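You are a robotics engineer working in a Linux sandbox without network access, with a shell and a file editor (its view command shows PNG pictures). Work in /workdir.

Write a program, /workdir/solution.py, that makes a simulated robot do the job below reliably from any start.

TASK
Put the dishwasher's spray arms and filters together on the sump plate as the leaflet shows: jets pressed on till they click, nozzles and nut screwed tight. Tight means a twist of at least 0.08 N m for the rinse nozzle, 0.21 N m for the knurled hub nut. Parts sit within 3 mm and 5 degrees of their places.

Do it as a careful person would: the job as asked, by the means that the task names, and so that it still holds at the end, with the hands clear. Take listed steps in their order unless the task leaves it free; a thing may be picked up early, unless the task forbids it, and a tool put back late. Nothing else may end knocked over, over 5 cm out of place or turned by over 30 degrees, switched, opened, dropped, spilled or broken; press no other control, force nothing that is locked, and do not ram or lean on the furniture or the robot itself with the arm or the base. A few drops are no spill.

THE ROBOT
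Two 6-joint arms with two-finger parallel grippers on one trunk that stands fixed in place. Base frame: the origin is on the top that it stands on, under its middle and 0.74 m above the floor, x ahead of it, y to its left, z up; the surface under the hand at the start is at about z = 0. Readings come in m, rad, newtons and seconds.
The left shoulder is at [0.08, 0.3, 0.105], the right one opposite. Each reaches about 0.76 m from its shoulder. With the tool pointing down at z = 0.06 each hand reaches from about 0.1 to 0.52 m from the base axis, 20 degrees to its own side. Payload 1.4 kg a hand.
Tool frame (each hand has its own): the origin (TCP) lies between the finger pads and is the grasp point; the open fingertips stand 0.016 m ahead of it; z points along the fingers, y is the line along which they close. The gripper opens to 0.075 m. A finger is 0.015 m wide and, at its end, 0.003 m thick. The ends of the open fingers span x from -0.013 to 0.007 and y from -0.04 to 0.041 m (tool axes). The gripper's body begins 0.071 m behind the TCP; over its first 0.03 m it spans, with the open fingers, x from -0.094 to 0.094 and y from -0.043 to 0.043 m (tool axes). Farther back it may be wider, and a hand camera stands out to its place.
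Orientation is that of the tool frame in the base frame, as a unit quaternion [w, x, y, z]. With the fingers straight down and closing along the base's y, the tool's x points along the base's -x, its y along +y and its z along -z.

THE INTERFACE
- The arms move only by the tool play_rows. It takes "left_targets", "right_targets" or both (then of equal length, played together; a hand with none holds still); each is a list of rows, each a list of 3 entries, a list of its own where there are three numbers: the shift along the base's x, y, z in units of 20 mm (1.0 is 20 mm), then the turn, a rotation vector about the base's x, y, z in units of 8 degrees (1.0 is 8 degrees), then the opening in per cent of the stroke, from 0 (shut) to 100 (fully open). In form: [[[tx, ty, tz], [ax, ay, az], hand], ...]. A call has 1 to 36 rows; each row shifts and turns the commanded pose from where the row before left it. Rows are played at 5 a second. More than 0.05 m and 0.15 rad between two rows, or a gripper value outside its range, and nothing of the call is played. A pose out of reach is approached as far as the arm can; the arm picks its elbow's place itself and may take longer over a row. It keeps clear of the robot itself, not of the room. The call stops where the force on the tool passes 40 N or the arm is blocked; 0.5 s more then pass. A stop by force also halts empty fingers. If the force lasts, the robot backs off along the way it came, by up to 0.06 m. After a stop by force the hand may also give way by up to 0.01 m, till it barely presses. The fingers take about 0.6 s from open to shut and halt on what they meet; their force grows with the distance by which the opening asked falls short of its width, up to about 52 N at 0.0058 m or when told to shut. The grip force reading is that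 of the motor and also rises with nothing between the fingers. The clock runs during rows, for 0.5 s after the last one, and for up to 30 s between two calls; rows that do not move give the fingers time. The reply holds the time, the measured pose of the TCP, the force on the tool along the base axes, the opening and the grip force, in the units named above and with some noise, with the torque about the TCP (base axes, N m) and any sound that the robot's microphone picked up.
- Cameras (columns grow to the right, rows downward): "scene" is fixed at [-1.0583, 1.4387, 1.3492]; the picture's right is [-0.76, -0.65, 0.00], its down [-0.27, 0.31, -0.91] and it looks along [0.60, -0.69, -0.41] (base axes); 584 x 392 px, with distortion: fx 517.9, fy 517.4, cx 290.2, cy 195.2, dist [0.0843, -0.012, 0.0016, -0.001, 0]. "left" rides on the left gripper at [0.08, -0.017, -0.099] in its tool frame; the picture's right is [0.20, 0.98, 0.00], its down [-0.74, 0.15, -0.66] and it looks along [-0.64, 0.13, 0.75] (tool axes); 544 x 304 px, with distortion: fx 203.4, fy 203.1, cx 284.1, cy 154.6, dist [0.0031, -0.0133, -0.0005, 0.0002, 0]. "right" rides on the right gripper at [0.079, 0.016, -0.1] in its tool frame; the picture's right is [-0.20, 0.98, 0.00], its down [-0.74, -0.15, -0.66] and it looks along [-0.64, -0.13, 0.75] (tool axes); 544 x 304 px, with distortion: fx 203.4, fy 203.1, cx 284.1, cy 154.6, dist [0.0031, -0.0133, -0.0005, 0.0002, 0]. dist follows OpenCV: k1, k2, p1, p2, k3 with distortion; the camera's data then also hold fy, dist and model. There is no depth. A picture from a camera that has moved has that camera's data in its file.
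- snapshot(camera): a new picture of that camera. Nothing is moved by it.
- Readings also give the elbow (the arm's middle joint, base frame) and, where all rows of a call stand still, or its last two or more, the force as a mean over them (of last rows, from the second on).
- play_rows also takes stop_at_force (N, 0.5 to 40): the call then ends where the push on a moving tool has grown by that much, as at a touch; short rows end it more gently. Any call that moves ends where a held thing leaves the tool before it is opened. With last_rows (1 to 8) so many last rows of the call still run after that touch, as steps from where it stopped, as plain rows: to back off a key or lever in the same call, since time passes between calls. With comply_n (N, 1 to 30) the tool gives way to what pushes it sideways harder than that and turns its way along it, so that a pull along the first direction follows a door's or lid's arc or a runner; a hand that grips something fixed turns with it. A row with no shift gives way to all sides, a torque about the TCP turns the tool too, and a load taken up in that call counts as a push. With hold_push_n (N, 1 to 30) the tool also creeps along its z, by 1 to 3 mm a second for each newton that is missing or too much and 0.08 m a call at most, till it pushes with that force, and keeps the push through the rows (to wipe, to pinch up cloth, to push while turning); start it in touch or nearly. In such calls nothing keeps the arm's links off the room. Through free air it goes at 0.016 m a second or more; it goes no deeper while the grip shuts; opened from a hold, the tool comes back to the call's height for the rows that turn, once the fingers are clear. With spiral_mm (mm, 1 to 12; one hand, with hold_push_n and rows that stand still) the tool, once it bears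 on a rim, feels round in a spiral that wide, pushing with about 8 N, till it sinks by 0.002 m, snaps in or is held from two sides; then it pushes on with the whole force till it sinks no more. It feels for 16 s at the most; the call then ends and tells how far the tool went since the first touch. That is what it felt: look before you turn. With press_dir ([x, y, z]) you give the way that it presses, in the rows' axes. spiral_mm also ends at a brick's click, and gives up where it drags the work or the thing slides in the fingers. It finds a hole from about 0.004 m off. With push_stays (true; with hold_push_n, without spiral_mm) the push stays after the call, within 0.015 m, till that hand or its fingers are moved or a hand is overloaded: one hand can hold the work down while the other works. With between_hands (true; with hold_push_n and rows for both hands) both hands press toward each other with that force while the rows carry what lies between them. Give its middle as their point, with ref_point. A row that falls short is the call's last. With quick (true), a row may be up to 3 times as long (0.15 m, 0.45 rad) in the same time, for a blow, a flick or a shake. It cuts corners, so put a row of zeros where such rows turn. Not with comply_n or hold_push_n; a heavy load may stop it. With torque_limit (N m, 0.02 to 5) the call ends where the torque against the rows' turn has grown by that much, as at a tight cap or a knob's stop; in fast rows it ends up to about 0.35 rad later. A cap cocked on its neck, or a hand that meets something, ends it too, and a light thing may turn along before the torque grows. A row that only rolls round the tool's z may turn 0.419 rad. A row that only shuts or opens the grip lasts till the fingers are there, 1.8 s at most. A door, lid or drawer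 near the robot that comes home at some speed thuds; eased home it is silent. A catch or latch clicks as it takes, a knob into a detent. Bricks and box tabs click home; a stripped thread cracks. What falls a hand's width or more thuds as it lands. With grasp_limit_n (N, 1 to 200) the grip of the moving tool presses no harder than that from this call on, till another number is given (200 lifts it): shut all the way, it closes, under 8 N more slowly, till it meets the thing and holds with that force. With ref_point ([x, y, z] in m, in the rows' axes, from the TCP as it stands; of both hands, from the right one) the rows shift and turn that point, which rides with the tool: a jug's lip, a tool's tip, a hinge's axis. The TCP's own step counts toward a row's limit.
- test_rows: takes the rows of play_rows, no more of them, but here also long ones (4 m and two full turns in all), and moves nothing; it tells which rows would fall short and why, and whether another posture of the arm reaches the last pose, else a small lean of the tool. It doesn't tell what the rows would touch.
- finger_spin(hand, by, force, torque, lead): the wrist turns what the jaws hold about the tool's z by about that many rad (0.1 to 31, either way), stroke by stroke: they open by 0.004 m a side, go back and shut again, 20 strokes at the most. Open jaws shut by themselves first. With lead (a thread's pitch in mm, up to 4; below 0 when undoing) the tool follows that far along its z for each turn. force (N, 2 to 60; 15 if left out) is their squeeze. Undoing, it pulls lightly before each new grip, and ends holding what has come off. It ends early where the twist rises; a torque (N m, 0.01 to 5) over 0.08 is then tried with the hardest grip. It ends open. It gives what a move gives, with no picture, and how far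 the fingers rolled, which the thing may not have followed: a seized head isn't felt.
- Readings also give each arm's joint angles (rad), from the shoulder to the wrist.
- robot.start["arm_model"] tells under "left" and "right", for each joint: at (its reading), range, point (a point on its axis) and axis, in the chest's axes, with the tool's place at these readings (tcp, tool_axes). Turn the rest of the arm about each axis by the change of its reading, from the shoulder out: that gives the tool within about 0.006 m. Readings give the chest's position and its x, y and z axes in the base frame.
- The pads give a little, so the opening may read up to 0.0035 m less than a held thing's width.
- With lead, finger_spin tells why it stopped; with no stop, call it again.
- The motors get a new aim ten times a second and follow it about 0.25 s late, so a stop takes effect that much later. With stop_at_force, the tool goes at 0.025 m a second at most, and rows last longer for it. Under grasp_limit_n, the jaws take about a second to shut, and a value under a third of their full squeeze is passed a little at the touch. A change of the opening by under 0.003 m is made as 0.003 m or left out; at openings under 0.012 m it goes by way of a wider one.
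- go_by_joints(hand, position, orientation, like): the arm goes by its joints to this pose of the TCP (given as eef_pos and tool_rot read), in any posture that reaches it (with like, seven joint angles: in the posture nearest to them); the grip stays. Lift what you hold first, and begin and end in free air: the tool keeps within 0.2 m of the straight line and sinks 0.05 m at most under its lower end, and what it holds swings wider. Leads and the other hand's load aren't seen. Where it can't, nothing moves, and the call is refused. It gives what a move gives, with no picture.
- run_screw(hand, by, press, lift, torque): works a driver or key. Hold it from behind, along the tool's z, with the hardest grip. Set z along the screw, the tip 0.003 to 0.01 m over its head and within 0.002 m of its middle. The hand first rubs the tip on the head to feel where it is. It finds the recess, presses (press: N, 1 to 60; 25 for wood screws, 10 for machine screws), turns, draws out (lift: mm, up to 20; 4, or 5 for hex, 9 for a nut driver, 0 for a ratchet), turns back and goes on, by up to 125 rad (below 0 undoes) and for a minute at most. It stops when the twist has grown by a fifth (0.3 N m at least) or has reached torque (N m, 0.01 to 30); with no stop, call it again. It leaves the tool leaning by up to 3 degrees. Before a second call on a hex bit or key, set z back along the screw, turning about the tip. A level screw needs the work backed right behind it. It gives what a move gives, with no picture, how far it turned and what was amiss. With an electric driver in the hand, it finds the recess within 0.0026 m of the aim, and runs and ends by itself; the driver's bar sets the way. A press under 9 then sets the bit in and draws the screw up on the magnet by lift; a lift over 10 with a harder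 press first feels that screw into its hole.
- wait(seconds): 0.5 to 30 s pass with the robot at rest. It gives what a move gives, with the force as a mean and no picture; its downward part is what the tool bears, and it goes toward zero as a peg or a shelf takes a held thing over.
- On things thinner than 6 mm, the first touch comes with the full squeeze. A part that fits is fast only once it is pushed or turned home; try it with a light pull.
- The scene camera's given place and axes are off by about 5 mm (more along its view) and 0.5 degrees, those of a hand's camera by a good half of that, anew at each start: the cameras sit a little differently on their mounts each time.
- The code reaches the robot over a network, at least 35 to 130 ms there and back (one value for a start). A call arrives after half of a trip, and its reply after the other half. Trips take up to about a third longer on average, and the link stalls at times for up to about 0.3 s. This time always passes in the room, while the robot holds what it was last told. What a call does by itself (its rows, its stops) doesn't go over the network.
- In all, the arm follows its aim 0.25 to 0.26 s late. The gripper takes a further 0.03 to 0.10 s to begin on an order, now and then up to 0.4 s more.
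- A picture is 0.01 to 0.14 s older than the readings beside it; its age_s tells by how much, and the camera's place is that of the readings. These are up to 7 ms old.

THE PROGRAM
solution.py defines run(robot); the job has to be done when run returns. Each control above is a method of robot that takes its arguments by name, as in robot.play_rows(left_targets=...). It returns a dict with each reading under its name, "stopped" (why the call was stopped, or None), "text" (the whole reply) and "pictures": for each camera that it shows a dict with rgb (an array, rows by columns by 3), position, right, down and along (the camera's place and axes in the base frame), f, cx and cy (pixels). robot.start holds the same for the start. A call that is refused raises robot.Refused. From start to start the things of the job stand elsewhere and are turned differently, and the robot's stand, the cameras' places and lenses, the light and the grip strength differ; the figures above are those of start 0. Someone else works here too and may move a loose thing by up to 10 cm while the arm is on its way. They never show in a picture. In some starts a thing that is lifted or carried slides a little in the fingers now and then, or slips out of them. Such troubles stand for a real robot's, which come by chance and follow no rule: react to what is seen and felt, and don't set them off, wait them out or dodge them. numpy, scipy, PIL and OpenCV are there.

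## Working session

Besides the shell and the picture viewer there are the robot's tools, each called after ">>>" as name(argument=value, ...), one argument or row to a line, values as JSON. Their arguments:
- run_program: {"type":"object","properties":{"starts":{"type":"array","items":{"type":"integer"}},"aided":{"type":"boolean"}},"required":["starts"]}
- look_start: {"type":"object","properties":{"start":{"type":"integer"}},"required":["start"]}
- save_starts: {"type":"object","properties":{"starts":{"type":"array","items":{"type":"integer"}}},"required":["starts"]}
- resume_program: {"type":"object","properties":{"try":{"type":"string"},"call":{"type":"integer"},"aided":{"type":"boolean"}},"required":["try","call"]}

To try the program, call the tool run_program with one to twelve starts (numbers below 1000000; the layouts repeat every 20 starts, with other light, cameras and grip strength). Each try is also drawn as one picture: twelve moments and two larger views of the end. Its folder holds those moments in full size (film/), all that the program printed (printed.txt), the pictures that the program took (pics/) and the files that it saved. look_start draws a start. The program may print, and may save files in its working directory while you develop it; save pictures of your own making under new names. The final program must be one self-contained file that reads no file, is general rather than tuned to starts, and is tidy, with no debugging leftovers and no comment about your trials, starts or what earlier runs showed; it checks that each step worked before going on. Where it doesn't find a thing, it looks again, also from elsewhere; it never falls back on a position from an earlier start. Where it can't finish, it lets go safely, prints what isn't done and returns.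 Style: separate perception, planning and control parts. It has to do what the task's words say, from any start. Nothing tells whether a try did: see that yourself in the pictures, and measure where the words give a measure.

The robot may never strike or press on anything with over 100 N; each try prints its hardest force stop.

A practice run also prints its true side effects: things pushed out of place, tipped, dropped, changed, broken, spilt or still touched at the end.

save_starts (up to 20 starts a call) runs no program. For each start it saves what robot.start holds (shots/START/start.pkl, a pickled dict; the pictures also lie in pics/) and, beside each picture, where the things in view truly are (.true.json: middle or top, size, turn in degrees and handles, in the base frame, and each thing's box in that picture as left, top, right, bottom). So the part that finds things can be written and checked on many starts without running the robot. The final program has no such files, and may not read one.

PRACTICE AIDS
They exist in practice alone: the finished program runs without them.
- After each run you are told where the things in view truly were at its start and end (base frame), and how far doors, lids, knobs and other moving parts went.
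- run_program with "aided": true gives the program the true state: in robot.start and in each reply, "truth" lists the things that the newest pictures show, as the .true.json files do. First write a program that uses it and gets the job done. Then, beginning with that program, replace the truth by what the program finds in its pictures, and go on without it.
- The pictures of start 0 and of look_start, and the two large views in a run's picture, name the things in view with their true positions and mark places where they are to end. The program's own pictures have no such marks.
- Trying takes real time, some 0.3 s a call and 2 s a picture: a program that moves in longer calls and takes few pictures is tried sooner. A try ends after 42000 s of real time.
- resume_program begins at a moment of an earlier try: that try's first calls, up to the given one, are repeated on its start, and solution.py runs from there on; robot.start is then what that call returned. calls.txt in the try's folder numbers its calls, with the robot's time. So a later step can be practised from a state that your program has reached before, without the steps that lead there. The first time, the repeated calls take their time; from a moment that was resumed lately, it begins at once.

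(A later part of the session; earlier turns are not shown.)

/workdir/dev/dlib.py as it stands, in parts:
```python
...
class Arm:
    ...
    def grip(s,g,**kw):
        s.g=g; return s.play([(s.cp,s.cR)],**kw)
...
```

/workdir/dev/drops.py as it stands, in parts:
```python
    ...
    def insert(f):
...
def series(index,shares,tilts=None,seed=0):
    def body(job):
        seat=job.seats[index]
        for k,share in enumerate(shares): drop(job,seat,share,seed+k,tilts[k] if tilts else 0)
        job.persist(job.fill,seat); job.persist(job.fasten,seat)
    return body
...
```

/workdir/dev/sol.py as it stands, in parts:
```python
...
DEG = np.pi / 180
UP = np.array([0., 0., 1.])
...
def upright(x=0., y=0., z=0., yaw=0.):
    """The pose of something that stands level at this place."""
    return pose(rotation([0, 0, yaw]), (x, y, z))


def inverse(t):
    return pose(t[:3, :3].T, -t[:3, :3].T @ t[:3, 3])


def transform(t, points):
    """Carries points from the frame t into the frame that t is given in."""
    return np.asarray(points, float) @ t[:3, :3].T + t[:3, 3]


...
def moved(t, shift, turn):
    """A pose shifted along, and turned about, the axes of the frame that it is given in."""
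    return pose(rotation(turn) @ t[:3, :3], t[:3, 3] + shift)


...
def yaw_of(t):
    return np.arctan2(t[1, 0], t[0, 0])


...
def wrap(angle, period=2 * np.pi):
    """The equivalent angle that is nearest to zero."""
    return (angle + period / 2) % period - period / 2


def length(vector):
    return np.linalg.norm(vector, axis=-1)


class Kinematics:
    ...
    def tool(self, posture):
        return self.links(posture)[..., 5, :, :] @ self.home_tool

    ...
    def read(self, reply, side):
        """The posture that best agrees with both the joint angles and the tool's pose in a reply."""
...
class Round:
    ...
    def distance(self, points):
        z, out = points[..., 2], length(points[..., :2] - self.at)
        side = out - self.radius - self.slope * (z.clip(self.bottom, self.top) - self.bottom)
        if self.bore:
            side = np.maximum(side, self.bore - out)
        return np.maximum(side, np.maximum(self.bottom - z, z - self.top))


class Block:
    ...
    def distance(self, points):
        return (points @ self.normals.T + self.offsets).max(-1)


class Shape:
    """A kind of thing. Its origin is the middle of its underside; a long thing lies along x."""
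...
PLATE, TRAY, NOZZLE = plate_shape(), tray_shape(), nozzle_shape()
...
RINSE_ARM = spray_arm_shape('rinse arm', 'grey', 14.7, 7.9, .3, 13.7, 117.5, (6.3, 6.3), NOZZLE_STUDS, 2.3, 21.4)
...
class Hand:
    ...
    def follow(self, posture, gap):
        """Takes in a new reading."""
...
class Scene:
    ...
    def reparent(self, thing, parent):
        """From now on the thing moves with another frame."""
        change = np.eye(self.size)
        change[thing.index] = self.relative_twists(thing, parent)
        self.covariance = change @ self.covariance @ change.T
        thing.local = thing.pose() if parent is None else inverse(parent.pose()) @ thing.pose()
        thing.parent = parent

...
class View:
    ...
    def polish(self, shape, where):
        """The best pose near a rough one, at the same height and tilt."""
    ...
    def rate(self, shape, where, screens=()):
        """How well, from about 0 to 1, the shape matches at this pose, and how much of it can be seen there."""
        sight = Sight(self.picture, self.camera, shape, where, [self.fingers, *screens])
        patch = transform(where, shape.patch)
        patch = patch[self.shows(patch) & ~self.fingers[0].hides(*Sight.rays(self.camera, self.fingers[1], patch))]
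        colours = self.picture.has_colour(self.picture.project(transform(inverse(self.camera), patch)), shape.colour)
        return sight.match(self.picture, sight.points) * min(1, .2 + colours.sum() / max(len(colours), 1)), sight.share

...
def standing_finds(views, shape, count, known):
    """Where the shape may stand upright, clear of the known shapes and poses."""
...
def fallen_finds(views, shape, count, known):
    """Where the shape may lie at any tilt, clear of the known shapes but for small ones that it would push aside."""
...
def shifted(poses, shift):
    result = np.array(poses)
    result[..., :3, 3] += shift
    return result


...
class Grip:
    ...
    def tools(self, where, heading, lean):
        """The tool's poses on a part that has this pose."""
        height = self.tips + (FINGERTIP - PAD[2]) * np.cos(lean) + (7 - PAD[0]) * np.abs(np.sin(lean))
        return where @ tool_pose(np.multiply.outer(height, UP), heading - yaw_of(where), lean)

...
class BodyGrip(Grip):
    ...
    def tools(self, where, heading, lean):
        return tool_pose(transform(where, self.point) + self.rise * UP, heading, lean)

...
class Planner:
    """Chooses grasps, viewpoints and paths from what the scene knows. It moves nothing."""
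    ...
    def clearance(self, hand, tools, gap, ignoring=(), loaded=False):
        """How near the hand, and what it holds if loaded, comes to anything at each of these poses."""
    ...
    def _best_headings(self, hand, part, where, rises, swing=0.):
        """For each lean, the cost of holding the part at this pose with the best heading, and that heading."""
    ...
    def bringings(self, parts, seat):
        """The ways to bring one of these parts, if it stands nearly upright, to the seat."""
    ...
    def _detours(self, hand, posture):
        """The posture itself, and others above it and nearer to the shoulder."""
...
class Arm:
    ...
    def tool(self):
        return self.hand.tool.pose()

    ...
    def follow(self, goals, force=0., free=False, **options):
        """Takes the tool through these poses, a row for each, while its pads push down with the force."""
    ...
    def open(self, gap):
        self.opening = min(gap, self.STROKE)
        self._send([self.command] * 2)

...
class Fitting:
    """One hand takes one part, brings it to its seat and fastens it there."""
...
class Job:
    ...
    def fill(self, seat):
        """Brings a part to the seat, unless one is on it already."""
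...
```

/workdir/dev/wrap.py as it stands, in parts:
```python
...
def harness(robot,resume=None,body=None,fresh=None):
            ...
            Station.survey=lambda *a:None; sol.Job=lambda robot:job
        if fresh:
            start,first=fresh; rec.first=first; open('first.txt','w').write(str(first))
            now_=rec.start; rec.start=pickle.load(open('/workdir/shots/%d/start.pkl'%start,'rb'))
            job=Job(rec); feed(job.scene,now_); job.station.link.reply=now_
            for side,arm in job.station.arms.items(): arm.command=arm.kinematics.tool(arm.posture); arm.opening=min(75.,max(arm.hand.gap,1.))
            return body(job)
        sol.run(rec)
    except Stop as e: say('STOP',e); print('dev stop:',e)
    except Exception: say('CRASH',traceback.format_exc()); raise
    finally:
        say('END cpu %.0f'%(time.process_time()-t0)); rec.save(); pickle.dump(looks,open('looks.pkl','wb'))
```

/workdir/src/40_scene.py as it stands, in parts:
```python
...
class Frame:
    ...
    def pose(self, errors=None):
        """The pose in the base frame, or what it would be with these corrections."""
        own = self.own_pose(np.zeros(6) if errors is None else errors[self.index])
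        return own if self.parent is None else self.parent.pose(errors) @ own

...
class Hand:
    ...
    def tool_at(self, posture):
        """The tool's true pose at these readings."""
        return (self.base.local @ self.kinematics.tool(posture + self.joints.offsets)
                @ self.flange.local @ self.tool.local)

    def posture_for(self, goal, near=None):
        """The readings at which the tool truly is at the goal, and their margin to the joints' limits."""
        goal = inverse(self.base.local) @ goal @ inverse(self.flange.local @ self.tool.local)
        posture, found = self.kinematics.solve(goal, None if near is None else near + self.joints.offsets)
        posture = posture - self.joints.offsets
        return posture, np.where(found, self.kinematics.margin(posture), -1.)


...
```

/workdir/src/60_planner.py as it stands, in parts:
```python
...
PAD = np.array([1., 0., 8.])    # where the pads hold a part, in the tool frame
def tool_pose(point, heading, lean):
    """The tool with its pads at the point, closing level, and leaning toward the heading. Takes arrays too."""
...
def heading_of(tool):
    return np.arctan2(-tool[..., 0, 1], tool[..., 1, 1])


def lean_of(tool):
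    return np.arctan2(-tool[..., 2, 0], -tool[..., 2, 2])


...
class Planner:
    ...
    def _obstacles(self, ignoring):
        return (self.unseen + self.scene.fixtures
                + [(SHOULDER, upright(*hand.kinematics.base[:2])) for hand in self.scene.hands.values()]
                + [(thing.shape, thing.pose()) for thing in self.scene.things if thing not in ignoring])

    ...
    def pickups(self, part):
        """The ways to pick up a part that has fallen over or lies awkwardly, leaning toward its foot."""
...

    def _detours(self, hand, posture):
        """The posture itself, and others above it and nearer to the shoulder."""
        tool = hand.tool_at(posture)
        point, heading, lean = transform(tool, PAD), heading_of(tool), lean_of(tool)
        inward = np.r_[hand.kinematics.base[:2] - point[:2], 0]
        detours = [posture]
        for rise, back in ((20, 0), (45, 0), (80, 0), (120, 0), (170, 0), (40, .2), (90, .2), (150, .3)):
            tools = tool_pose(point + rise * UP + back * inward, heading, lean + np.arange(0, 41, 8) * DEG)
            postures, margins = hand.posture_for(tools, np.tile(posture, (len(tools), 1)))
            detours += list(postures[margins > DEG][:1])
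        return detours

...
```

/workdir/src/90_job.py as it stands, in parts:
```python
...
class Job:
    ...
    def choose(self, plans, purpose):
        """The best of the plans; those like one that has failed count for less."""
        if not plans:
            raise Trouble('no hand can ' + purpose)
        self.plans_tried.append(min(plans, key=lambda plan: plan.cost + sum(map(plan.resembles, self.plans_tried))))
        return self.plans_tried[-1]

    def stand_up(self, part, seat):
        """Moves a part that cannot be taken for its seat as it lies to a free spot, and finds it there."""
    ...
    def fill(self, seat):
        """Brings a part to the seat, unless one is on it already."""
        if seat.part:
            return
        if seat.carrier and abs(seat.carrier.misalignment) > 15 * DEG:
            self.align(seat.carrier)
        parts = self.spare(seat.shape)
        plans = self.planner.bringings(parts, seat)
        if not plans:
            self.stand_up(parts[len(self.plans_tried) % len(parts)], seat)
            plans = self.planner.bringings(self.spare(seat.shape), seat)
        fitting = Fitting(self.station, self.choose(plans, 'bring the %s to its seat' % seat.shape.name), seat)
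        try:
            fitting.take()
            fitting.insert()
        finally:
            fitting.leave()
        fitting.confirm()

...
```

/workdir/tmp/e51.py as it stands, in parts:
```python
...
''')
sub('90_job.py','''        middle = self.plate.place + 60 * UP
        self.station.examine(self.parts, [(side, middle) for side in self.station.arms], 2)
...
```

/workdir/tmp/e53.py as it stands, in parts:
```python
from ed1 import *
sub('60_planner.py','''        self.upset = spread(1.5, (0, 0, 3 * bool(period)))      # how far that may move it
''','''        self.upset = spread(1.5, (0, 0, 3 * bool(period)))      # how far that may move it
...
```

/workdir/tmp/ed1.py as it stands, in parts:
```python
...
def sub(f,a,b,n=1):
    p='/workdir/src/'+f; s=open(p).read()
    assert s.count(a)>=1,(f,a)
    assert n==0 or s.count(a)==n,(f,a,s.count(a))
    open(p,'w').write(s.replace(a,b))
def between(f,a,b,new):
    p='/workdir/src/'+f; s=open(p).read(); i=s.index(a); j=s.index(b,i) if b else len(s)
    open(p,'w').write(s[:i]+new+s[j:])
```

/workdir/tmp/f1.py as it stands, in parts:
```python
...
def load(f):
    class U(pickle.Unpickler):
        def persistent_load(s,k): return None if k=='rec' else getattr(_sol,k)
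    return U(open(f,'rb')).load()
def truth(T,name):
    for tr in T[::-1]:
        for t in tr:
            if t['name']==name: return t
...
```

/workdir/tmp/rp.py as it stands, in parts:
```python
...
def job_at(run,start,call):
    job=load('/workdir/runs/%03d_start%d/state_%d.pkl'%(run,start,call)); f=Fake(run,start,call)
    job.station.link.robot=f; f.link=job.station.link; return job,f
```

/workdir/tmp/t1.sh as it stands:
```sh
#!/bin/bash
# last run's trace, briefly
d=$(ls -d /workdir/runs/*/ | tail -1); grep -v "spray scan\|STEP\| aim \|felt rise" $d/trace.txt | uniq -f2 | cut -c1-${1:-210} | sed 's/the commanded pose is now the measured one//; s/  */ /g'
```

>>> resume_program(
  try="044_start27",
  call=597,
  aided=true,
)

```text
start 27: the program crashed; ended at 1571 s after 176 calls; force stops 0; side effects: none; picture: runs/045_start27/film.png
truly, at the start (base frame, m): sump plate middle [0.327, -0.03, 0.07], turned -91.0 degrees; filter cup middle [0.45, 0.345, 0.025], turned -90.0 degrees; filter cup middle [0.445, -0.335, 0.025], turned -90.0 degrees; overflow pipe middle [0.445, -0.402, 0.051], turned -90.0 degrees; bearing bush middle [0.388, 0.368, 0.01], turned -90.0 degrees; wash arm middle [0.35, 0.228, 0.017], turned 0.0 degrees; spacer sleeve middle [0.393, 0.32, 0.016], turned -75.0 degrees; rinse arm middle [0.35, -0.265, 0.015], turned 0.0 degrees; top collar middle [0.36, -0.342, 0.008], turned -90.0 degrees; knurled hub nut middle [0.36, -0.404, 0.012], turned -90.0 degrees; wash jet middle [0.242, 0.37, 0.013], turned -90.0 degrees; wash jet middle [0.242, 0.315, 0.013], turned -90.0 degrees; wash jet middle [0.288, 0.37, 0.013], turned -90.0 degrees; wash jet middle [0.288, 0.315, 0.013], turned -90.0 degrees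; wash jet middle [0.334, 0.37, 0.013], turned -90.0 degrees; wash jet middle [0.336, 0.285, 0.013], turned -148.0 degrees
truly, at the end (base frame, m): sump plate middle [0.327, -0.03, 0.07], turned -91.0 degrees; filter cup middle [0.292, 0.043, 0.029], turned -104.0 degrees; filter cup middle [0.29, -0.101, 0.029], turned -91.0 degrees; overflow pipe middle [0.382, -0.163, 0.055], turned -37.0 degrees; bearing bush middle [0.327, -0.03, 0.058], turned -151.0 degrees; wash arm middle [0.327, -0.031, 0.077], turned -90.0 degrees; spacer sleeve middle [0.327, -0.03, 0.094], turned -126.0 degrees; rinse arm middle [0.136, 0.065, 0.011], turned -89.0 degrees; top collar middle [0.36, -0.342, 0.008], turned -90.0 degrees; knurled hub nut middle [0.36, -0.404, 0.012], turned -90.0 degrees; wash jet middle [0.327, 0.08, 0.09], turned -156.0 degrees; wash jet middle [0.327, 0.047, 0.09], turned -168.0 degrees; wash jet middle [0.327, 0.014, 0.09], turned -146.0 degrees; wash jet middle [0.327, -0.142, 0.09], turned -156.0 degrees; wash jet middle [0.327, -0.109, 0.09], turned -161.0 degrees; wash jet middle [0.327, -0.076, 0.09], turned 170.0 degrees
Trying again, because there is no free way for the right hand.
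Trying again, because there is no free way for the right hand.
Trying again, because there is no free way for the right hand.
Trying again, because there is no free way for the right hand.
Trying again, because there is no free way for the right hand.
Trying again, because there is no free way for the right hand.
Trying again, because there is no free way for the right hand.
Trying again, because there is no free way for the right hand.
Trying again, because there is no free way for the right hand.
Traceback (most recent call last):
  File "solution.py", line 3, in run
    def run(robot): harness(robot,resume=(44,597,27),body=lambda job:job.persist(job.fill,job.seats[12]))
                    ~~~~~~~^^^^^^^^^^^^^^^^^^^^^^^^^^^^^^^^^^^^^^^^^^^^^^^^^^^^^^^^^^^^^^^^^^^^^^^^^^^^^^
  File "/workdir/dev/wrap.py", line 94, in harness
    if body: return body(job)
                    ~~~~^^^^^
  File "solution.py", line 3, in <lambda>
    def run(robot): harness(robot,resume=(44,597,27),body=lambda job:job.persist(job.fill,job.seats[12]))
                                                                     ~~~~~~~~~~~^^^^^^^^^^^^^^^^^^^^^^^^
  File "/workdir/dev/sol.py", line 2299, in persist
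    return step(seat)
  File "/workdir/dev/wrap.py", line 25, in f
    try: r=f0(self,*a,**k)
           ~~^^^^^^^^^^^^^
  File "/workdir/dev/sol.py", line 2355, in fill
    fitting.take()
    ~~~~~~~~~~~~^^
  File "/workdir/dev/wrap.py", line 25, in f
    try: r=f0(self,*a,**k)
           ~~^^^^^^^^^^^^^
  File "/workdir/dev/sol.py", line 1944, in take
    self.station.go(arm, grasp(25 if part is self.seat.part else 30))
    ~~~~~~~~~~~~~~~^^^^^^^^^^^^^^^^^^^^^^^^^^^^^^^^^^^^^^^^^^^^^^^^^^
  File "/workdir/dev/wrap.py", line 25, in f
    try: r=f0(self,*a,**k)
           ~~^^^^^^^^^^^^^
  File "/workdir/dev/sol.py", line 1706, in go
    arm.travel(self.planner.path(arm.hand, arm.posture_for(goal, None)))
               ~~~~~~~~~~~~~~~~~^^^^^^^^^^^^^^^^^^^^^^^^^^^^^^^^^^^^^^^
  File "/workdir/dev/sol.py", line 1494, in path
    raise Trouble('there is no free way for the %s hand' % hand.side)
sol.Trouble: there is no free way for the right hand
```

```bash
cd /workdir && tmp/t1.sh 180
```

```text
[597 929s] plan right cost 3.2 lean 0 take 13 fit 0 swing 0 from [ 341. -248. 21.]
[605 940s] studs 0.10
[605 940s] studs 0.00
[605 940s] studs -0.01
[605 940s] studs -0.03
[605 940s] studs 0.02
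[605 940s] grip seen by right gap 18.6 roll 0 tilt 136 fit 0.44/0.48 (true [ 340. -241.] z[-5. 37.] yaw 13.0 tilt 136)
[605 940s] took ['0.37/0.94', '0.42/0.83'] gap 18.6 fit 0.44 in hand [-69.4 -5.33 0.22]
[610 956s] studs 0.08
[610 956s] studs 0.01
[610 956s] studs 0.03
[610 956s] studs -0.01
[610 956s] studs 0.03
[610 956s] grip seen by left gap 18.6 roll 0 tilt 69 fit 0.42/0.79 (true [247. 47.] z[169. 255.] yaw -14.0 tilt 67)
[620 977s] handed over to left gap 28.2 fit 0.40 [245. 36. 203.] (true [246. 48.] z[166. 248.] yaw -13.0 tilt 68)
[626 988s] set down at [137. 66. 1.] tilt 1 lean 171 (true [138. 65.] z[ 0. 26.] yaw -89.0 tilt 2)
[638 1005s] studs 0.19
[638 1005s] identify 4 views: arm(136,65) middle [136. 66. 11.] tilt 0 rating 0.42 (true [136. 65.] z[ 0. 22.] yaw -89.0 tilt 0)
[639 1042s] plan right cost 5.3 lean 15 take 91 fit 34 swing 0 from [136. 66. 0.]
[640 1043s] TROUBLE in go : there is no free way for the right hand
[652 1063s] studs 0.19
[652 1063s] identify 4 views: arm(136,66) middle [136. 66. 11.] tilt 0 rating 0.43 (true [136. 65.] z[ 0. 22.] yaw -89.0 tilt 0)
[653 1100s] plan right cost 6.0 lean 25 take 91 fit 34 swing 0 from [136. 66. 0.]
[654 1101s] TROUBLE in go : there is no free way for the right hand
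[667 1122s] studs 0.20
[667 1122s] identify 4 views: arm(136,66) middle [136. 66. 11.] tilt 0 rating 0.43 (true [136. 65.] z[ 0. 22.] yaw -89.0 tilt 0)
[668 1159s] plan right cost 5.3 lean 15 take 91 fit 34 swing 0 from [136. 66. 0.]
[669 1160s] TROUBLE in go : there is no free way for the right hand
[681 1180s] studs 0.21
[681 1180s] identify 4 views: arm(136,66) middle [136. 66. 11.] tilt 0 rating 0.43 (true [136. 65.] z[ 0. 22.] yaw -89.0 tilt 0)
[682 1216s] plan right cost 6.0 lean 25 take 91 fit 34 swing 0 from [136. 66. 0.]
[683 1218s] TROUBLE in go : there is no free way for the right hand
[696 1238s] studs 0.18
[696 1238s] identify 4 views: arm(136,66) middle [136. 66. 11.] tilt 0 rating 0.43 (true [136. 65.] z[ 0. 22.] yaw -89.0 tilt 0)
[697 1275s] plan right cost 5.3 lean 15 take 91 fit 34 swing 0 from [136. 66. 0.]
[698 1276s] TROUBLE in go : there is no free way for the right hand
[710 1296s] studs 0.20
[710 1296s] identify 4 views: arm(136,66) middle [136. 66. 11.] tilt 0 rating 0.43 (true [136. 65.] z[ 0. 22.] yaw -89.0 tilt 0)
[711 1333s] plan right cost 7.5 lean 35 take 91 fit 34 swing 0 from [136. 66. 0.]
[712 1334s] TROUBLE in go : there is no free way for the right hand
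[725 1355s] studs 0.22
[725 1355s] identify 4 views: arm(136,65) middle [136. 66. 11.] tilt 0 rating 0.44 (true [136. 65.] z[ 0. 22.] yaw -89.0 tilt 0)
[726 1392s] plan right cost 6.0 lean 25 take 91 fit 34 swing 0 from [136. 66. 0.]
[727 1393s] TROUBLE in go : there is no free way for the right hand
[739 1412s] studs 0.19
[739 1412s] identify 4 views: arm(136,66) middle [136. 66. 11.] tilt 0 rating 0.42 (true [136. 65.] z[ 0. 22.] yaw -89.0 tilt 0)
[740 1449s] plan right cost 5.3 lean 15 take 91 fit 34 swing 0 from [136. 66. 0.]
[741 1450s] TROUBLE in go : there is no free way for the right hand
[754 1471s] studs 0.19
[754 1471s] identify 4 views: arm(136,66) middle [136. 66. 11.] tilt 0 rating 0.43 (true [136. 65.] z[ 0. 22.] yaw -89.0 tilt 0)
[755 1508s] plan right cost 7.5 lean 35 take 91 fit 34 swing 0 from [136. 66. 0.]
[756 1509s] TROUBLE in go : there is no free way for the right hand
[768 1529s] studs 0.21
[768 1529s] identify 4 views: arm(136,66) middle [136. 66. 11.] tilt 0 rating 0.43 (true [136. 65.] z[ 0. 22.] yaw -89.0 tilt 0)
[769 1566s] plan right cost 6.0 lean 25 take 91 fit 34 swing 0 from [136. 66. 0.]
[770 1567s] TROUBLE in go : there is no free way for the right hand
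[773 1571s] CRASH Traceback (most recent call last):
 File "/workdir/dev/wrap.py", line 94, in harness
 if body: return body(job)
 ~~~~^^^^^
 File "solution.py", line 3, in <lambda>
 def run(robot): harness(robot,resume=(44,597,27),body=lambda job:job.persist(job.fill,job.seats[12]))
 ~~~~~~~~~~~^^^^^^^^^^^^^^^^^^^^^^^^
 File "/workdir/dev/sol.py", line 2299, in persist
 return step(seat)
 File "/workdir/dev/wrap.py", line 25, in f
 try: r=f0(self,*a,**k)
 File "/workdir/dev/sol.py", line 2355, in fill
 fitting.take()
 File "/workdir/dev/wrap.py", line 25, in f
 try: r=f0(self,*a,**k)
 File "/workdir/dev/sol.py", line 1944, in take
 self.station.go(arm, grasp(25 if part is self.seat.part else 30))
 ~~~~~~~~~~~~~~~^^^^^^^^^^^^^^^^^^^^^^^^^^^^^^^^^^^^^^^^^^^^^^^^^^
 File "/workdir/dev/wrap.py", line 25, in f
 try: r=f0(self,*a,**k)
 File "/workdir/dev/sol.py", line 1706, in go
 arm.travel(self.planner.path(arm.hand, arm.posture_for(goal, None)))
 ~~~~~~~~~~~~~~~~~^^^^^^^^^^^^^^^^^^^^^^^^^^^^^^^^^^^^^^^
 File "/workdir/dev/sol.py", line 1494, in path
 raise Trouble('there is no free way for the %s hand' % hand.side)
sol.Trouble: there is no free way for the right hand

[773 1571s] END cpu 507
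```

```bash
cd /workdir/tmp && ls ../runs/045_start27/state* && grep -n "TRUNK\|SHOULDER\|UNSEEN" ../src/20_shapes.py ../src/40_scene.py && cat > o5.py <<'E'
from rp import *
job,f=job_at(45,27,652); P=job.planner; seat=job.seats[12]; part=job.parts[12]
plans=P.bringings([part],seat)
print([(p.side,round(p.cost,1),round(p.lean/DEG),round(wrap(p.taking)/DEG)) for p in plans])
for side in ('left','right'):
    h=job.scene.hands[side]
    print(side,'fit',P._best_headings(h,part,seat.pose(),(0,seat.entry+12))[0],'take',P._best_headings(h,part,part.pose(),(1.5,30))[0])
h=job.scene.hands['right']; p=min(plans,key=lambda p:p.cost)
g=lambda r:shifted(p.grip.tools(part.pose(),p.taking,p.lean),r*UP)
print('room',[P.clearance(h,g(r)[None],42,[part]).round(1) for r in (1.5,30,60,100,150,200)],P.clearance(h,g(30)[None],42))
goal=h.posture_for(g(30))[0]; print(h.joints.posture/DEG,goal/DEG,h.gap)
h.gap=42
for a in P._detours(h,goal): print(h.tool_at(a)[:3,3].round(),P.clearance(h,h.tool_at(np.linspace(a,goal,8)),42,loaded=True).round(),P.clearance(h,h.tool_at(np.linspace(h.joints.posture,a,12)),42,loaded=True).round())
E
python3 o5.py
```

```text
../runs/045_start27/state_597.pkl
../runs/045_start27/state_652.pkl
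../runs/045_start27/state_667.pkl
../runs/045_start27/state_681.pkl
../runs/045_start27/state_696.pkl
../runs/045_start27/state_710.pkl
../runs/045_start27/state_725.pkl
../runs/045_start27/state_739.pkl
../runs/045_start27/state_754.pkl
../runs/045_start27/state_768.pkl
../src/20_shapes.py:230:SHOULDER = Shape('shoulder', None, [Round(0, 160, 66)])
../src/20_shapes.py:231:TRUNK = Shape('trunk', None, [Round(0, 600, 55), Block.box((-200, -170, 0), (35, 170, 600))])
../src/20_shapes.py:233:UNSEEN = Shape('what is not yet seen', None, [Block.box((170, -700, 0), (600, 700, 98)),
../src/40_scene.py:177:        self.fixtures = [(TRUNK, np.eye(4))]    # shapes and poses of what is only to be kept clear of
[('right', np.float64(5.9), 10, 91), ('right', np.float64(5.3), 15, 91), ('right', np.float64(5.4), 20, 91), ('right', np.float64(6.0), 25, 91), ('right', np.float64(6.7), 30, 91), ('right', np.float64(7.5), 35, 91), ('right', np.float64(8.5), 40, 91), ('right', np.float64(9.5), 45, 91)]
left fit [inf inf inf inf inf inf inf inf inf inf inf] take [1.91 1.95 2.04 2.2  2.43 2.71 3.06 3.48 3.96 4.72  inf]
right fit [ inf  inf 3.41 2.58 2.54 2.82 3.16 3.57 4.04 4.58 5.18] take [2.4  2.43 2.52 2.68 2.9  3.18 3.53 3.94 4.42 4.96  inf]
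room [array([4.]), array([16.4]), array([16.4]), array([15.8]), array([15.9]), array([15.8])] [15.82]
[-53.5  -24.53 106.38  75.49  87.77  -4.71] [ 79.    19.22  98.31  45.18  84.91 -12.67] 41.6
[136.  65.  48.] [-31. -31. -31. -31. -31. -31. -31. -31.] [ 25.  34.  50.  60.  60.  50.  25.   8.  -2. -13. -60. -31.]
[136.  65.  68.] [-31. -30. -31. -32. -30. -31. -32. -31.] [ 25.  33.  50.  60.  60.  51.  25.  16.   7. -13. -52. -31.]
[136.  65.  93.] [-26. -21. -20. -26. -32. -31. -31. -31.] [ 25.  33.  50.  60.  60.  54.  27.  25.  18. -11. -30. -26.]
[136.  65. 128.] [-26. -27. -26. -27. -18. -29. -32. -31.] [ 25.  33.  50.  60.  60.  60.  26.  26.  25.  -8. -15. -26.]
[136.  65. 168.] [-25. -20. -20. -27. -28. -19. -31. -31.] [ 25.  34.  60.  60.  60.  60.  60.  60.  37.  -8. -44. -25.]
[136.  64. 218.] [-25. -19. -25. -18. -27. -29. -28. -31.] [ 25.  60.  60.  60.  60.  60.  60.  60.  41.  -4. -43. -25.]
[121.  -8.  88.] [-52. -45. -40. -40. -30. -32. -31. -31.] [ 25.  26.  36.  45.  60.  55.  27.  25.  25.  -5. -31. -52.]
[121.  -8. 138.] [-23. -20. -25. -23. -28. -19. -31. -31.] [ 25.  26.  36.  45.  60.  60.  29.  26.  27.  -7. -27. -23.]
[113. -45. 198.] [-44. -45. -35. -19. -13. -23. -25. -31.] [ 25.  25.  31.  38.  60.  60.  60.  60.  36.   1. -26. -44.]
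```

```bash
cd /workdir/tmp && cat > o5.py <<'E'
from rp import *
job,f=job_at(45,27,652); P=job.planner; seat=job.seats[12]; part=job.parts[12]
path=Planner.path
def mine(s,h,goal):
    try: return path(s,h,goal)
    except Trouble:
        print(h.joints.posture/DEG,goal/DEG,h.gap,[o.tool.place for o in s.scene.hands.values()])
        for a in P._detours(h,goal): print(h.tool_at(a)[:3,3].round(),P.clearance(h,h.tool_at(np.linspace(a,goal,8)),42,loaded=True).round(),P.clearance(h,h.tool_at(np.linspace(h.joints.posture,a,16)),42,loaded=True).round())
        print(h.tool_at(np.linspace(h.joints.posture,a,8))[:,:3,3].round().tolist())
        raise End
Planner.path=mine; Fitting.leave=lambda s:None
try: job.fill(seat)
except End: pass
E
python3 o5.py
```

```text
[-53.48 -24.51 106.14  75.53  87.78  -4.71] [ 77.97  10.81 110.65  31.48  82.63 -12.88] 41.6 [array([179.2 , 448.28, 167.56]), array([ 180.15, -449.62,  196.92])]
[136.  64.  48.] [7. 7. 7. 7. 7. 7. 7. 7.] [26. 30. 42. 53. 60. 60. 60. 40. 25.  5.  6. -4.  4. 25. 25.  7.]
[136.  64.  68.] [7. 7. 7. 7. 7. 7. 7. 7.] [26. 29. 41. 52. 60. 60. 60. 41. 25. 15. 10.  1. 10. 25. 26.  7.]
[136.  64.  93.] [7. 7. 7. 7. 7. 7. 7. 7.] [26. 29. 41. 52. 60. 60. 60. 43. 26. 26. 20. 16. 15. 25. 25.  7.]
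[136.  64. 128.] [7. 7. 7. 7. 8. 8. 7. 7.] [26. 29. 41. 52. 60. 60. 60. 51. 27. 26. 27. 26. 23. 25. 29.  7.]
[136.  64. 168.] [7. 8. 8. 8. 8. 8. 8. 7.] [26. 29. 41. 53. 60. 60. 60. 60. 60. 60. 60. 60. 60. 27. 38.  7.]
[136.  64. 218.] [ 7.  8. 10. 11. 10. 10.  9.  7.] [26. 60. 60. 60. 60. 60. 60. 60. 60. 60. 60. 60. 60. 60. 60.  7.]
[121. -10.  88.] [-2. -4. -4. -2.  1.  3.  5.  7.] [26. 26. 31. 37. 42. 60. 60. 47. 26. 28. 19. 25. 25. 26. 30. -2.]
[121. -10. 138.] [-2. -4. -4. -1.  1.  3.  5.  7.] [26. 26. 31. 37. 43. 49. 60. 54. 28. 26. 26. 25. 25. 27. 32. -2.]
[113. -46. 198.] [ 3.  1. -3. -4. -1.  3.  5.  7.] [26. 25. 27. 32. 37. 41. 45. 49. 53. 56. 59. 60. 60. 60. 26.  3.]
[[180.0, -450.0, 197.0], [231.0, -410.0, 198.0], [268.0, -354.0, 199.0], [285.0, -285.0, 199.0], [278.0, -211.0, 200.0], [245.0, -141.0, 200.0], [188.0, -84.0, 199.0], [113.0, -46.0, 198.0]]
```

```bash
cd /workdir/tmp && python3 - <<'E'
from ed1 import *
between('60_planner.py','    def _detours(self','            postures, margins = hand.posture_for(tools, np.tile(posture','''    def _detours(self, hand, posture):
        """The posture itself, and others above it, nearer to the shoulder, or farther from the trunk."""
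        tool = hand.tool_at(posture)
        point, heading, lean = transform(tool, PAD), heading_of(tool), lean_of(tool)
        inward = np.r_[hand.kinematics.base[:2] - point[:2], 0]
        shifts = [rise * UP + back * inward for rise, back in
                  ((20, 0), (45, 0), (80, 0), (120, 0), (170, 0), (40, .2), (90, .2), (150, .3))]
        detours = [posture]
        for shift in shifts + [(25, 0, 70), (40, 0, 140)] * bool(point[0] < self.BENCH[1][0]):
            tools = tool_pose(point + shift, heading, lean + np.arange(0, 41, 8) * DEG)
''')
sub('90_job.py','''        if not plans:
            self.stand_up(''','''        if not plans or len(self.plans_tried) % 5 == 4:
            self.stand_up(''')
sub('90_job.py','''"""Brings a part to the seat, unless one is on it already."""''','''"""Brings a part to the seat, unless one is on it already. A part that gives trouble is first moved."""''')
E
python3 ../build.py; cat > o6.py <<'E'
from rp import *
job,f=job_at(45,27,652); P=job.planner; sc=job.scene; rnd=np.random.default_rng(0)
for side,h in sc.hands.items():
    o=np.sign(h.kinematics.base[1]); h.follow(h.posture_for(tool_pose(h.kinematics.base+[120,150*o,95],50*DEG*o,20*DEG))[0],42.)
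park={s:h.joints.posture for s,h in sc.hands.items()}
seat=job.seats[12]; part=job.parts[12]; n=bad=none=0
for k in range(int(sys.argv[1])):
    w=upright(136,65,0,-89*DEG) if k==0 else upright(*rnd.uniform(*P.BENCH)[:2],0,rnd.uniform(0,np.pi))
    if k and min(o.distance(transform(inverse(t)@w,part.shape.patch)).min() for o,t in P._obstacles([part]))<25: continue
    part.parent,part.local=None,w; plans=P.bringings([part],seat); n+=1
    if not plans: none+=1; print('no plan',w[:2,3].round(),round(yaw_of(w)/DEG),len(P.pickups(part))); continue
    p=min(plans,key=lambda p:p.cost); h=sc.hands[p.side]; g=lambda r:shifted(p.grip.tools(w,p.taking,p.lean),r*UP)
    try:
        P.path(h,h.posture_for(g(30))[0]); stage='carry'
        h.follow(h.posture_for(g(0))[0],28.); sc.reparent(part,h.tool); h.follow(h.posture_for(g(28))[0],28.)
        where=seat.pose()@upright(z=seat.entry+12); turn=p.fitting+p.swing-heading_of(where@inverse(part.local)); turn-=wrap(turn,np.pi)
        P.path(h,h.posture_for(where@upright(yaw=turn)@inverse(part.local))[0])
    except Trouble: bad+=1; print('no way',part.parent is not None,w[:2,3].round(),round(yaw_of(w)/DEG),p.side)
    h.follow(park[p.side],42.)
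print(n,'bad',bad,'none',none)
E
time python3 o6.py 160
```

```text
no plan [145. -55.] 51 73
29 bad 0 none 1
real	0m14.944s
user	0m18.216s
sys	0m0.148s
```

```bash
cd /workdir/tmp && sed -i 's/job_at(45,27,652)/job_at(*eval(sys.argv[2]))/; s/seat=job.seats\[12\]; part=job.parts\[12\]/I=int(sys.argv[3]); seat=job.seats[I]; part=job.parts[I]/; s/turn-=wrap(turn,np.pi)/turn-=wrap(turn,np.pi)*(I in (4,12))/' o6.py && python3 o6.py 250 "(36,24,154)" 4; python3 o6.py 40 "(36,24,41)" 0; python3 o6.py 250 "(36,26,558)" 12; cd ..; sed -i 's/grep -v "spray scan\\|/grep -v "studs\\|spray scan\\|/' tmp/t1.sh; cat > solution.py <<'E'
import sys; sys.path.insert(0,'/workdir/dev')
from drops import *
def run(robot): harness(robot,resume=(45,652,27),body=series(12,[.6,.8,.5],[40,60,50],seed=11))
E
python3 - <<'E'
s=open('/workdir/dev/wrap.py').read()
s=s.replace("    except Stop as e:","    except (Stop,Trouble) as e:")
open('/workdir/dev/wrap.py','w').write(s)
E
```

```text
42 bad 0 none 0
no way False [ 158. -115.] 104 right
37 bad 1 none 0
no plan [160. 100.] 58 81
no plan [145. -55.] 51 70
no plan [139. -51.] 44 66
no plan [ 156. -173.] 94 49
53 bad 0 none 4
```

>>> resume_program(
  try="045_start27",
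  call=652,
  aided=true,
)

```text
start 27: the program ran to its end; ended at 1549 s after 151 calls; force stops 0; side effects: none; picture: runs/046_start27/film.png
truly, at the start (base frame, m): sump plate middle [0.327, -0.03, 0.07], turned -91.0 degrees; filter cup middle [0.45, 0.345, 0.025], turned -90.0 degrees; filter cup middle [0.445, -0.335, 0.025], turned -90.0 degrees; overflow pipe middle [0.445, -0.402, 0.051], turned -90.0 degrees; bearing bush middle [0.388, 0.368, 0.01], turned -90.0 degrees; wash arm middle [0.35, 0.228, 0.017], turned 0.0 degrees; spacer sleeve middle [0.393, 0.32, 0.016], turned -75.0 degrees; rinse arm middle [0.35, -0.265, 0.015], turned 0.0 degrees; top collar middle [0.36, -0.342, 0.008], turned -90.0 degrees; knurled hub nut middle [0.36, -0.404, 0.012], turned -90.0 degrees; wash jet middle [0.242, 0.37, 0.013], turned -90.0 degrees; wash jet middle [0.242, 0.315, 0.013], turned -90.0 degrees; wash jet middle [0.288, 0.37, 0.013], turned -90.0 degrees; wash jet middle [0.288, 0.315, 0.013], turned -90.0 degrees; wash jet middle [0.334, 0.37, 0.013], turned -90.0 degrees; wash jet middle [0.336, 0.285, 0.013], turned -148.0 degrees
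truly, at the end (base frame, m): sump plate middle [0.327, -0.03, 0.07], turned -91.0 degrees; filter cup middle [0.292, 0.042, 0.029], turned -100.0 degrees; filter cup middle [0.29, -0.101, 0.029], turned -91.0 degrees; overflow pipe middle [0.382, -0.163, 0.055], turned -37.0 degrees; bearing bush middle [0.327, -0.03, 0.058], turned -151.0 degrees; wash arm middle [0.327, -0.031, 0.077], turned -92.0 degrees; spacer sleeve middle [0.327, -0.031, 0.094], turned -129.0 degrees; rinse arm middle [0.143, -0.202, 0.014], turned 121.0 degrees; top collar middle [0.36, -0.342, 0.008], turned -90.0 degrees; knurled hub nut middle [0.36, -0.404, 0.012], turned -90.0 degrees; wash jet middle [0.331, 0.08, 0.09], turned -158.0 degrees; wash jet middle [0.33, 0.047, 0.09], turned -170.0 degrees; wash jet middle [0.329, 0.014, 0.09], turned -148.0 degrees; wash jet middle [0.322, -0.142, 0.09], turned -158.0 degrees; wash jet middle [0.324, -0.109, 0.09], turned -163.0 degrees; wash jet middle [0.325, -0.076, 0.09], turned 168.0 degrees
Trying again, because no hand can bring the rinse arm to its seat.
Trying again, because the rinse arm is not where it was.
Trying again, because the rinse arm is not where it was.
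Trying again, because the rinse arm is not where it was.
Trying again, because the rinse arm is not where it was.
Trying again, because no hand can pick up the rinse arm.
Trying again, because no hand can pick up the rinse arm.
Trying again, because no hand can pick up the rinse arm.
Trying again, because no hand can pick up the rinse arm.
dev stop: no hand can pick up the rinse arm
```

```bash
cd /workdir && tmp/t1.sh 170
```

```text
[653 1070s] plan right cost 5.3 lean 15 take 91 fit 34 swing 0 from [136. 66. 0.]
[663 1086s] took ['0.49/0.81', '0.43/0.81', 'grip'] gap 28.0 fit 0.43 in hand [ 3.66 -0.12 18.32]
[666 1093s] DROP rinse arm at [272. 16. 128.]
[681 1120s] identify 4 views: arm(196,93) middle [197. 93. 11.] tilt 0 rating 0.35 (true [197. 88.] z[ 0. 35.] yaw -123.0 tilt 4)
[682 1155s] plan right cost 5.5 lean 15 take 57 fit 34 swing 0 from [197. 93. 0.]
[695 1172s] took ['0.28/0.81', '0.26/0.81', 'grip'] gap 28.2 fit 0.20 in hand [ 2.84 -0.23 18.09]
[698 1181s] DROP rinse arm at [325. -27. 156.]
[712 1204s] identify 4 views: arm(263,-9) middle [269. -12. 63.] tilt 147 rating 0.26F (true [269. -14.] z[ -9. 135.] yaw -167.0 tilt 143)
[712 1204s] plan right cost 3.8 lean 0 take 13 fit 0 swing 0 from [263. -10. 72.]
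[724 1248s] grip seen by right gap 13.6 roll -68 tilt 86 fit 0.54/0.23 (true [268. -13.] z[ -5. 131.] yaw -166.0 tilt 150)
[724 1248s] took ['0.41/0.66', '0.43/0.63'] gap 13.6 fit 0.54 in hand [-62.76 6.73 -22.83]
[730 1262s] set down at [ 160. -186. 46.] tilt 48 lean 141 (true [ 157. -188.] z[-10. 108.] yaw 122.0 tilt 135)
[734 1267s] TROUBLE in go : there is no free way for the right hand
[736 1301s] identify 1 views: arm(274,-230) middle [ 275. -222. 47.] tilt 59 rating 0.21F (true [ 143. -202.] z[-5. 34.] yaw 121.0 tilt 90)
[736 1301s] TROUBLE in fill : no hand can bring the rinse arm to its seat
[736 1301s] plan right cost 5.7 lean 10 take 10 fit 0 swing 0 from [ 274. -231. 42.]
[739 1317s] TROUBLE in _check_part : the rinse arm is not where it was
[751 1339s] identify 4 views: arm(350,-223) middle [ 351. -233. 12.] tilt 118 rating 0.27F (true [ 143. -202.] z[-5. 34.] yaw 121.0 tilt 90)
[751 1339s] plan right cost 17.6 lean -10 take -1 fit 0 swing 0 from [ 351. -224. 17.]
[754 1375s] TROUBLE in _check_part : the rinse arm is not where it was
[766 1396s] identify 4 views: arm(495,-271) middle [ 488. -272. 16.] tilt 133 rating 0.25F (true [ 143. -202.] z[-5. 34.] yaw 121.0 tilt 90)
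[766 1396s] plan right cost 5.5 lean -20 take -93 fit 0 swing 0 from [ 496. -272. 24.]
[769 1430s] TROUBLE in _check_part : the rinse arm is not where it was
[781 1450s] identify 4 views: arm(502,-158) middle [ 494. -158. 13.] tilt 131 rating 0.24F (true [ 143. -202.] z[-5. 34.] yaw 121.0 tilt 90)
[781 1450s] plan right cost 7.1 lean -30 take -91 fit 0 swing 0 from [ 502. -158. 20.]
[784 1487s] TROUBLE in _check_part : the rinse arm is not where it was
[796 1509s] identify 4 views: rinse arm MISSING (true [ 143. -202.] z[-5. 34.] yaw 121.0 tilt 90)
[803 1549s] identify 3 views: arm(497,-119) middle [ 490. -119. 18.] tilt 134 rating 0.28F (true [ 143. -202.] z[-5. 34.] yaw 121.0 tilt 90)
[803 1549s] TROUBLE in fill : no hand can pick up the rinse arm
[803 1549s] STOP no hand can pick up the rinse arm
[803 1549s] END cpu 367
```

```bash
cd /workdir/tmp && cat > o7.py <<'E'
from f1 import *
F={**pickle.load(open('armfinds0.pkl','rb')),**pickle.load(open('armfinds1.pkl','rb'))}
new=sorted(glob.glob('/workdir/runs/046_start27/views_*.pkl')); k=int(sys.argv[1])
for f in new[k::2]:
    sc,views,things,T=load(f); S=things[0].shape
    known=[(x.shape,x.pose()) for x in sc.things if x.shape is not TRAY]
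    fs=sorted(fallen_finds(views,S,1,known)+standing_finds(views,S,1,known),key=lambda f:-f.rating)
    F[f]=[(x.pose,x.rating) for x in fs]
pickle.dump({f:F[f] for f in new[k::2]},open('armfinds%d.pkl'%(k+2),'wb'))
E
(OMP_NUM_THREADS=1 python3 o7.py 0 & OMP_NUM_THREADS=1 python3 o7.py 1; wait); cat > o8.py <<'E'
from f1 import *
F={}
for k in range(4): F.update(pickle.load(open('armfinds%d.pkl'%k,'rb')))
for f in sorted(F):
    sc,views,things,T=load(f); S=things[0].shape
    if S is not RINSE_ARM: continue
    t=truth(T,S.name); c=np.array(t['centre'])*1e3 if t else np.zeros(3)
    known=[(x.shape,x.pose()) for x in sc.things if x.shape is not TRAY]
    hub=Shape('hub',S.colour,S.solids[:1],S.patch); tr=[];fa=[]
    for w,r in F[f]:
        if r<.15: continue
        ok=length(transform(w,S.middle)[:2]-c[:2])<14
        if len(tr if ok else fa)>=3: continue
        m,s=np.transpose([v.rate(hub,v.polish(S,w) if 0 else w,[(S,w),*known]) for v in views])
        (tr if ok else fa).append('%.2f/%.2f(%.1f)'%(r,m@s/(s.sum()+.2),s.sum()))
    print(f[14:17],f[-7:-4],t and t['tilt'],'T',*tr,' F',*fa)
E
python3 o8.py
```

```text
028 580 154 T 0.27/0.20(2.2) 0.27/0.19(2.2) 0.27/0.20(2.2)  F 0.20/0.14(2.5) 0.19/-0.03(2.5) 0.19/0.07(2.3)
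028 624 180 T 0.29/0.31(2.4) 0.28/0.31(2.4) 0.28/0.30(2.4)  F 0.19/0.21(1.1) 0.19/0.10(2.3) 0.19/0.11(2.4)
028 652 180 T 0.27/0.26(2.4) 0.27/0.26(2.4) 0.27/0.25(2.4)  F 0.17/-0.02(2.1) 0.17/0.05(2.0) 0.17/0.05(1.1)
028 679 154 T 0.29/0.24(2.3) 0.28/0.21(2.3) 0.28/0.26(2.2)  F 0.21/0.08(1.9) 0.19/-0.00(3.1) 0.18/0.11(1.3)
028 708 180 T 0.27/0.28(2.4) 0.27/0.28(2.4) 0.27/0.28(2.4)  F 0.19/0.15(2.3) 0.18/-0.01(3.0) 0.18/-0.02(2.1)
028 733 180 T 0.27/0.25(2.4) 0.27/0.23(2.4) 0.27/0.25(2.4)  F 0.20/0.09(1.4) 0.19/0.10(1.1) 0.19/0.03(1.3)
029 581 154 T 0.28/0.19(2.0) 0.28/0.19(2.0) 0.28/0.20(2.0)  F 0.22/0.09(2.3) 0.20/0.09(2.3) 0.19/0.19(2.7)
029 613 180 T 0.28/0.22(2.1) 0.28/0.23(2.1) 0.28/0.23(2.1)  F 0.17/0.06(1.7) 0.16/0.08(2.4) 0.16/-0.02(1.9)
029 658 0 T 0.36/0.29(3.5) 0.36/0.28(3.5) 0.36/0.29(3.5)  F 0.19/0.05(3.4) 0.19/0.03(3.5) 0.19/0.03(3.5)
029 683 177 T 0.34/0.26(2.3) 0.34/0.23(2.3) 0.34/0.27(2.3)  F 0.25/0.05(2.6) 0.25/0.06(2.6) 0.22/0.00(3.4)
029 722 0 T 0.41/0.28(3.5) 0.41/0.28(3.5) 0.39/0.29(3.5)  F 0.24/0.04(2.6) 0.22/0.00(3.4) 0.21/0.03(3.5)
029 750 11 T 0.28/0.20(2.4) 0.28/0.20(2.4) 0.28/0.19(2.4)  F 0.22/0.21(2.6) 0.21/0.18(2.6)
029 776 2 T 0.25/0.21(1.9) 0.25/0.21(1.9) 0.24/0.29(3.1)  F 0.17/0.14(0.9)
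029 801 3 T 0.23/0.09(2.5) 0.22/0.05(2.5)  F
029 808 3 T 0.26/0.24(2.7) 0.22/0.03(1.8)  F
036 586 0 T 0.35/0.36(3.5) 0.33/0.27(2.3) 0.33/0.28(2.3)  F 0.24/0.03(3.5) 0.23/0.02(1.5) 0.22/0.19(1.7)
044 544 0 T 0.34/0.39(3.5) 0.32/0.38(3.5) 0.31/0.35(2.4)  F 0.23/0.10(1.3) 0.22/0.04(2.3) 0.22/0.02(2.5)
044 569 0 T 0.35/0.43(3.5) 0.35/0.42(3.5) 0.32/0.34(2.3)  F 0.24/-0.02(2.6) 0.24/0.00(2.6) 0.24/0.01(2.3)
044 597 136 T 0.31/0.27(2.1) 0.31/0.26(2.1) 0.31/0.29(2.1)  F 0.23/-0.02(2.1) 0.21/0.03(3.4) 0.20/0.02(3.3)
044 652 90 T 0.29/0.24(3.0) 0.29/0.15(2.5) 0.29/0.13(2.5)  F 0.24/0.05(3.6) 0.20/0.27(2.7) 0.19/0.04(3.6)
046 681 4 T 0.35/0.19(2.8) 0.33/0.33(3.0) 0.33/0.37(3.0)  F 0.22/0.31(1.6) 0.18/0.04(2.2) 0.15/0.22(0.5)
046 712 143 T 0.26/0.09(1.6) 0.26/0.21(2.0) 0.25/0.21(2.0)  F 0.19/0.09(1.8) 0.19/0.10(1.2) 0.18/0.26(1.1)
046 736 90 T 0.20/0.30(0.8) 0.20/0.27(0.8) 0.20/0.20(0.5)  F 0.22/0.48(0.8) 0.21/0.45(0.8) 0.18/0.15(0.5)
046 751 90 T 0.28/0.25(1.5)  F 0.26/0.24(2.9) 0.25/0.25(3.0) 0.25/0.16(1.7)
046 766 90 T  F 0.24/0.22(2.4) 0.23/0.28(2.3) 0.22/0.02(1.2)
046 781 90 T  F 0.26/0.49(1.8) 0.25/0.44(1.6) 0.25/0.33(1.8)
046 796 90 T  F 0.31/0.48(2.9) 0.29/0.26(2.2) 0.29/0.27(2.2)
046 803 90 T  F 0.29/0.16(1.3) 0.29/0.11(1.3) 0.28/0.47(1.8)
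```

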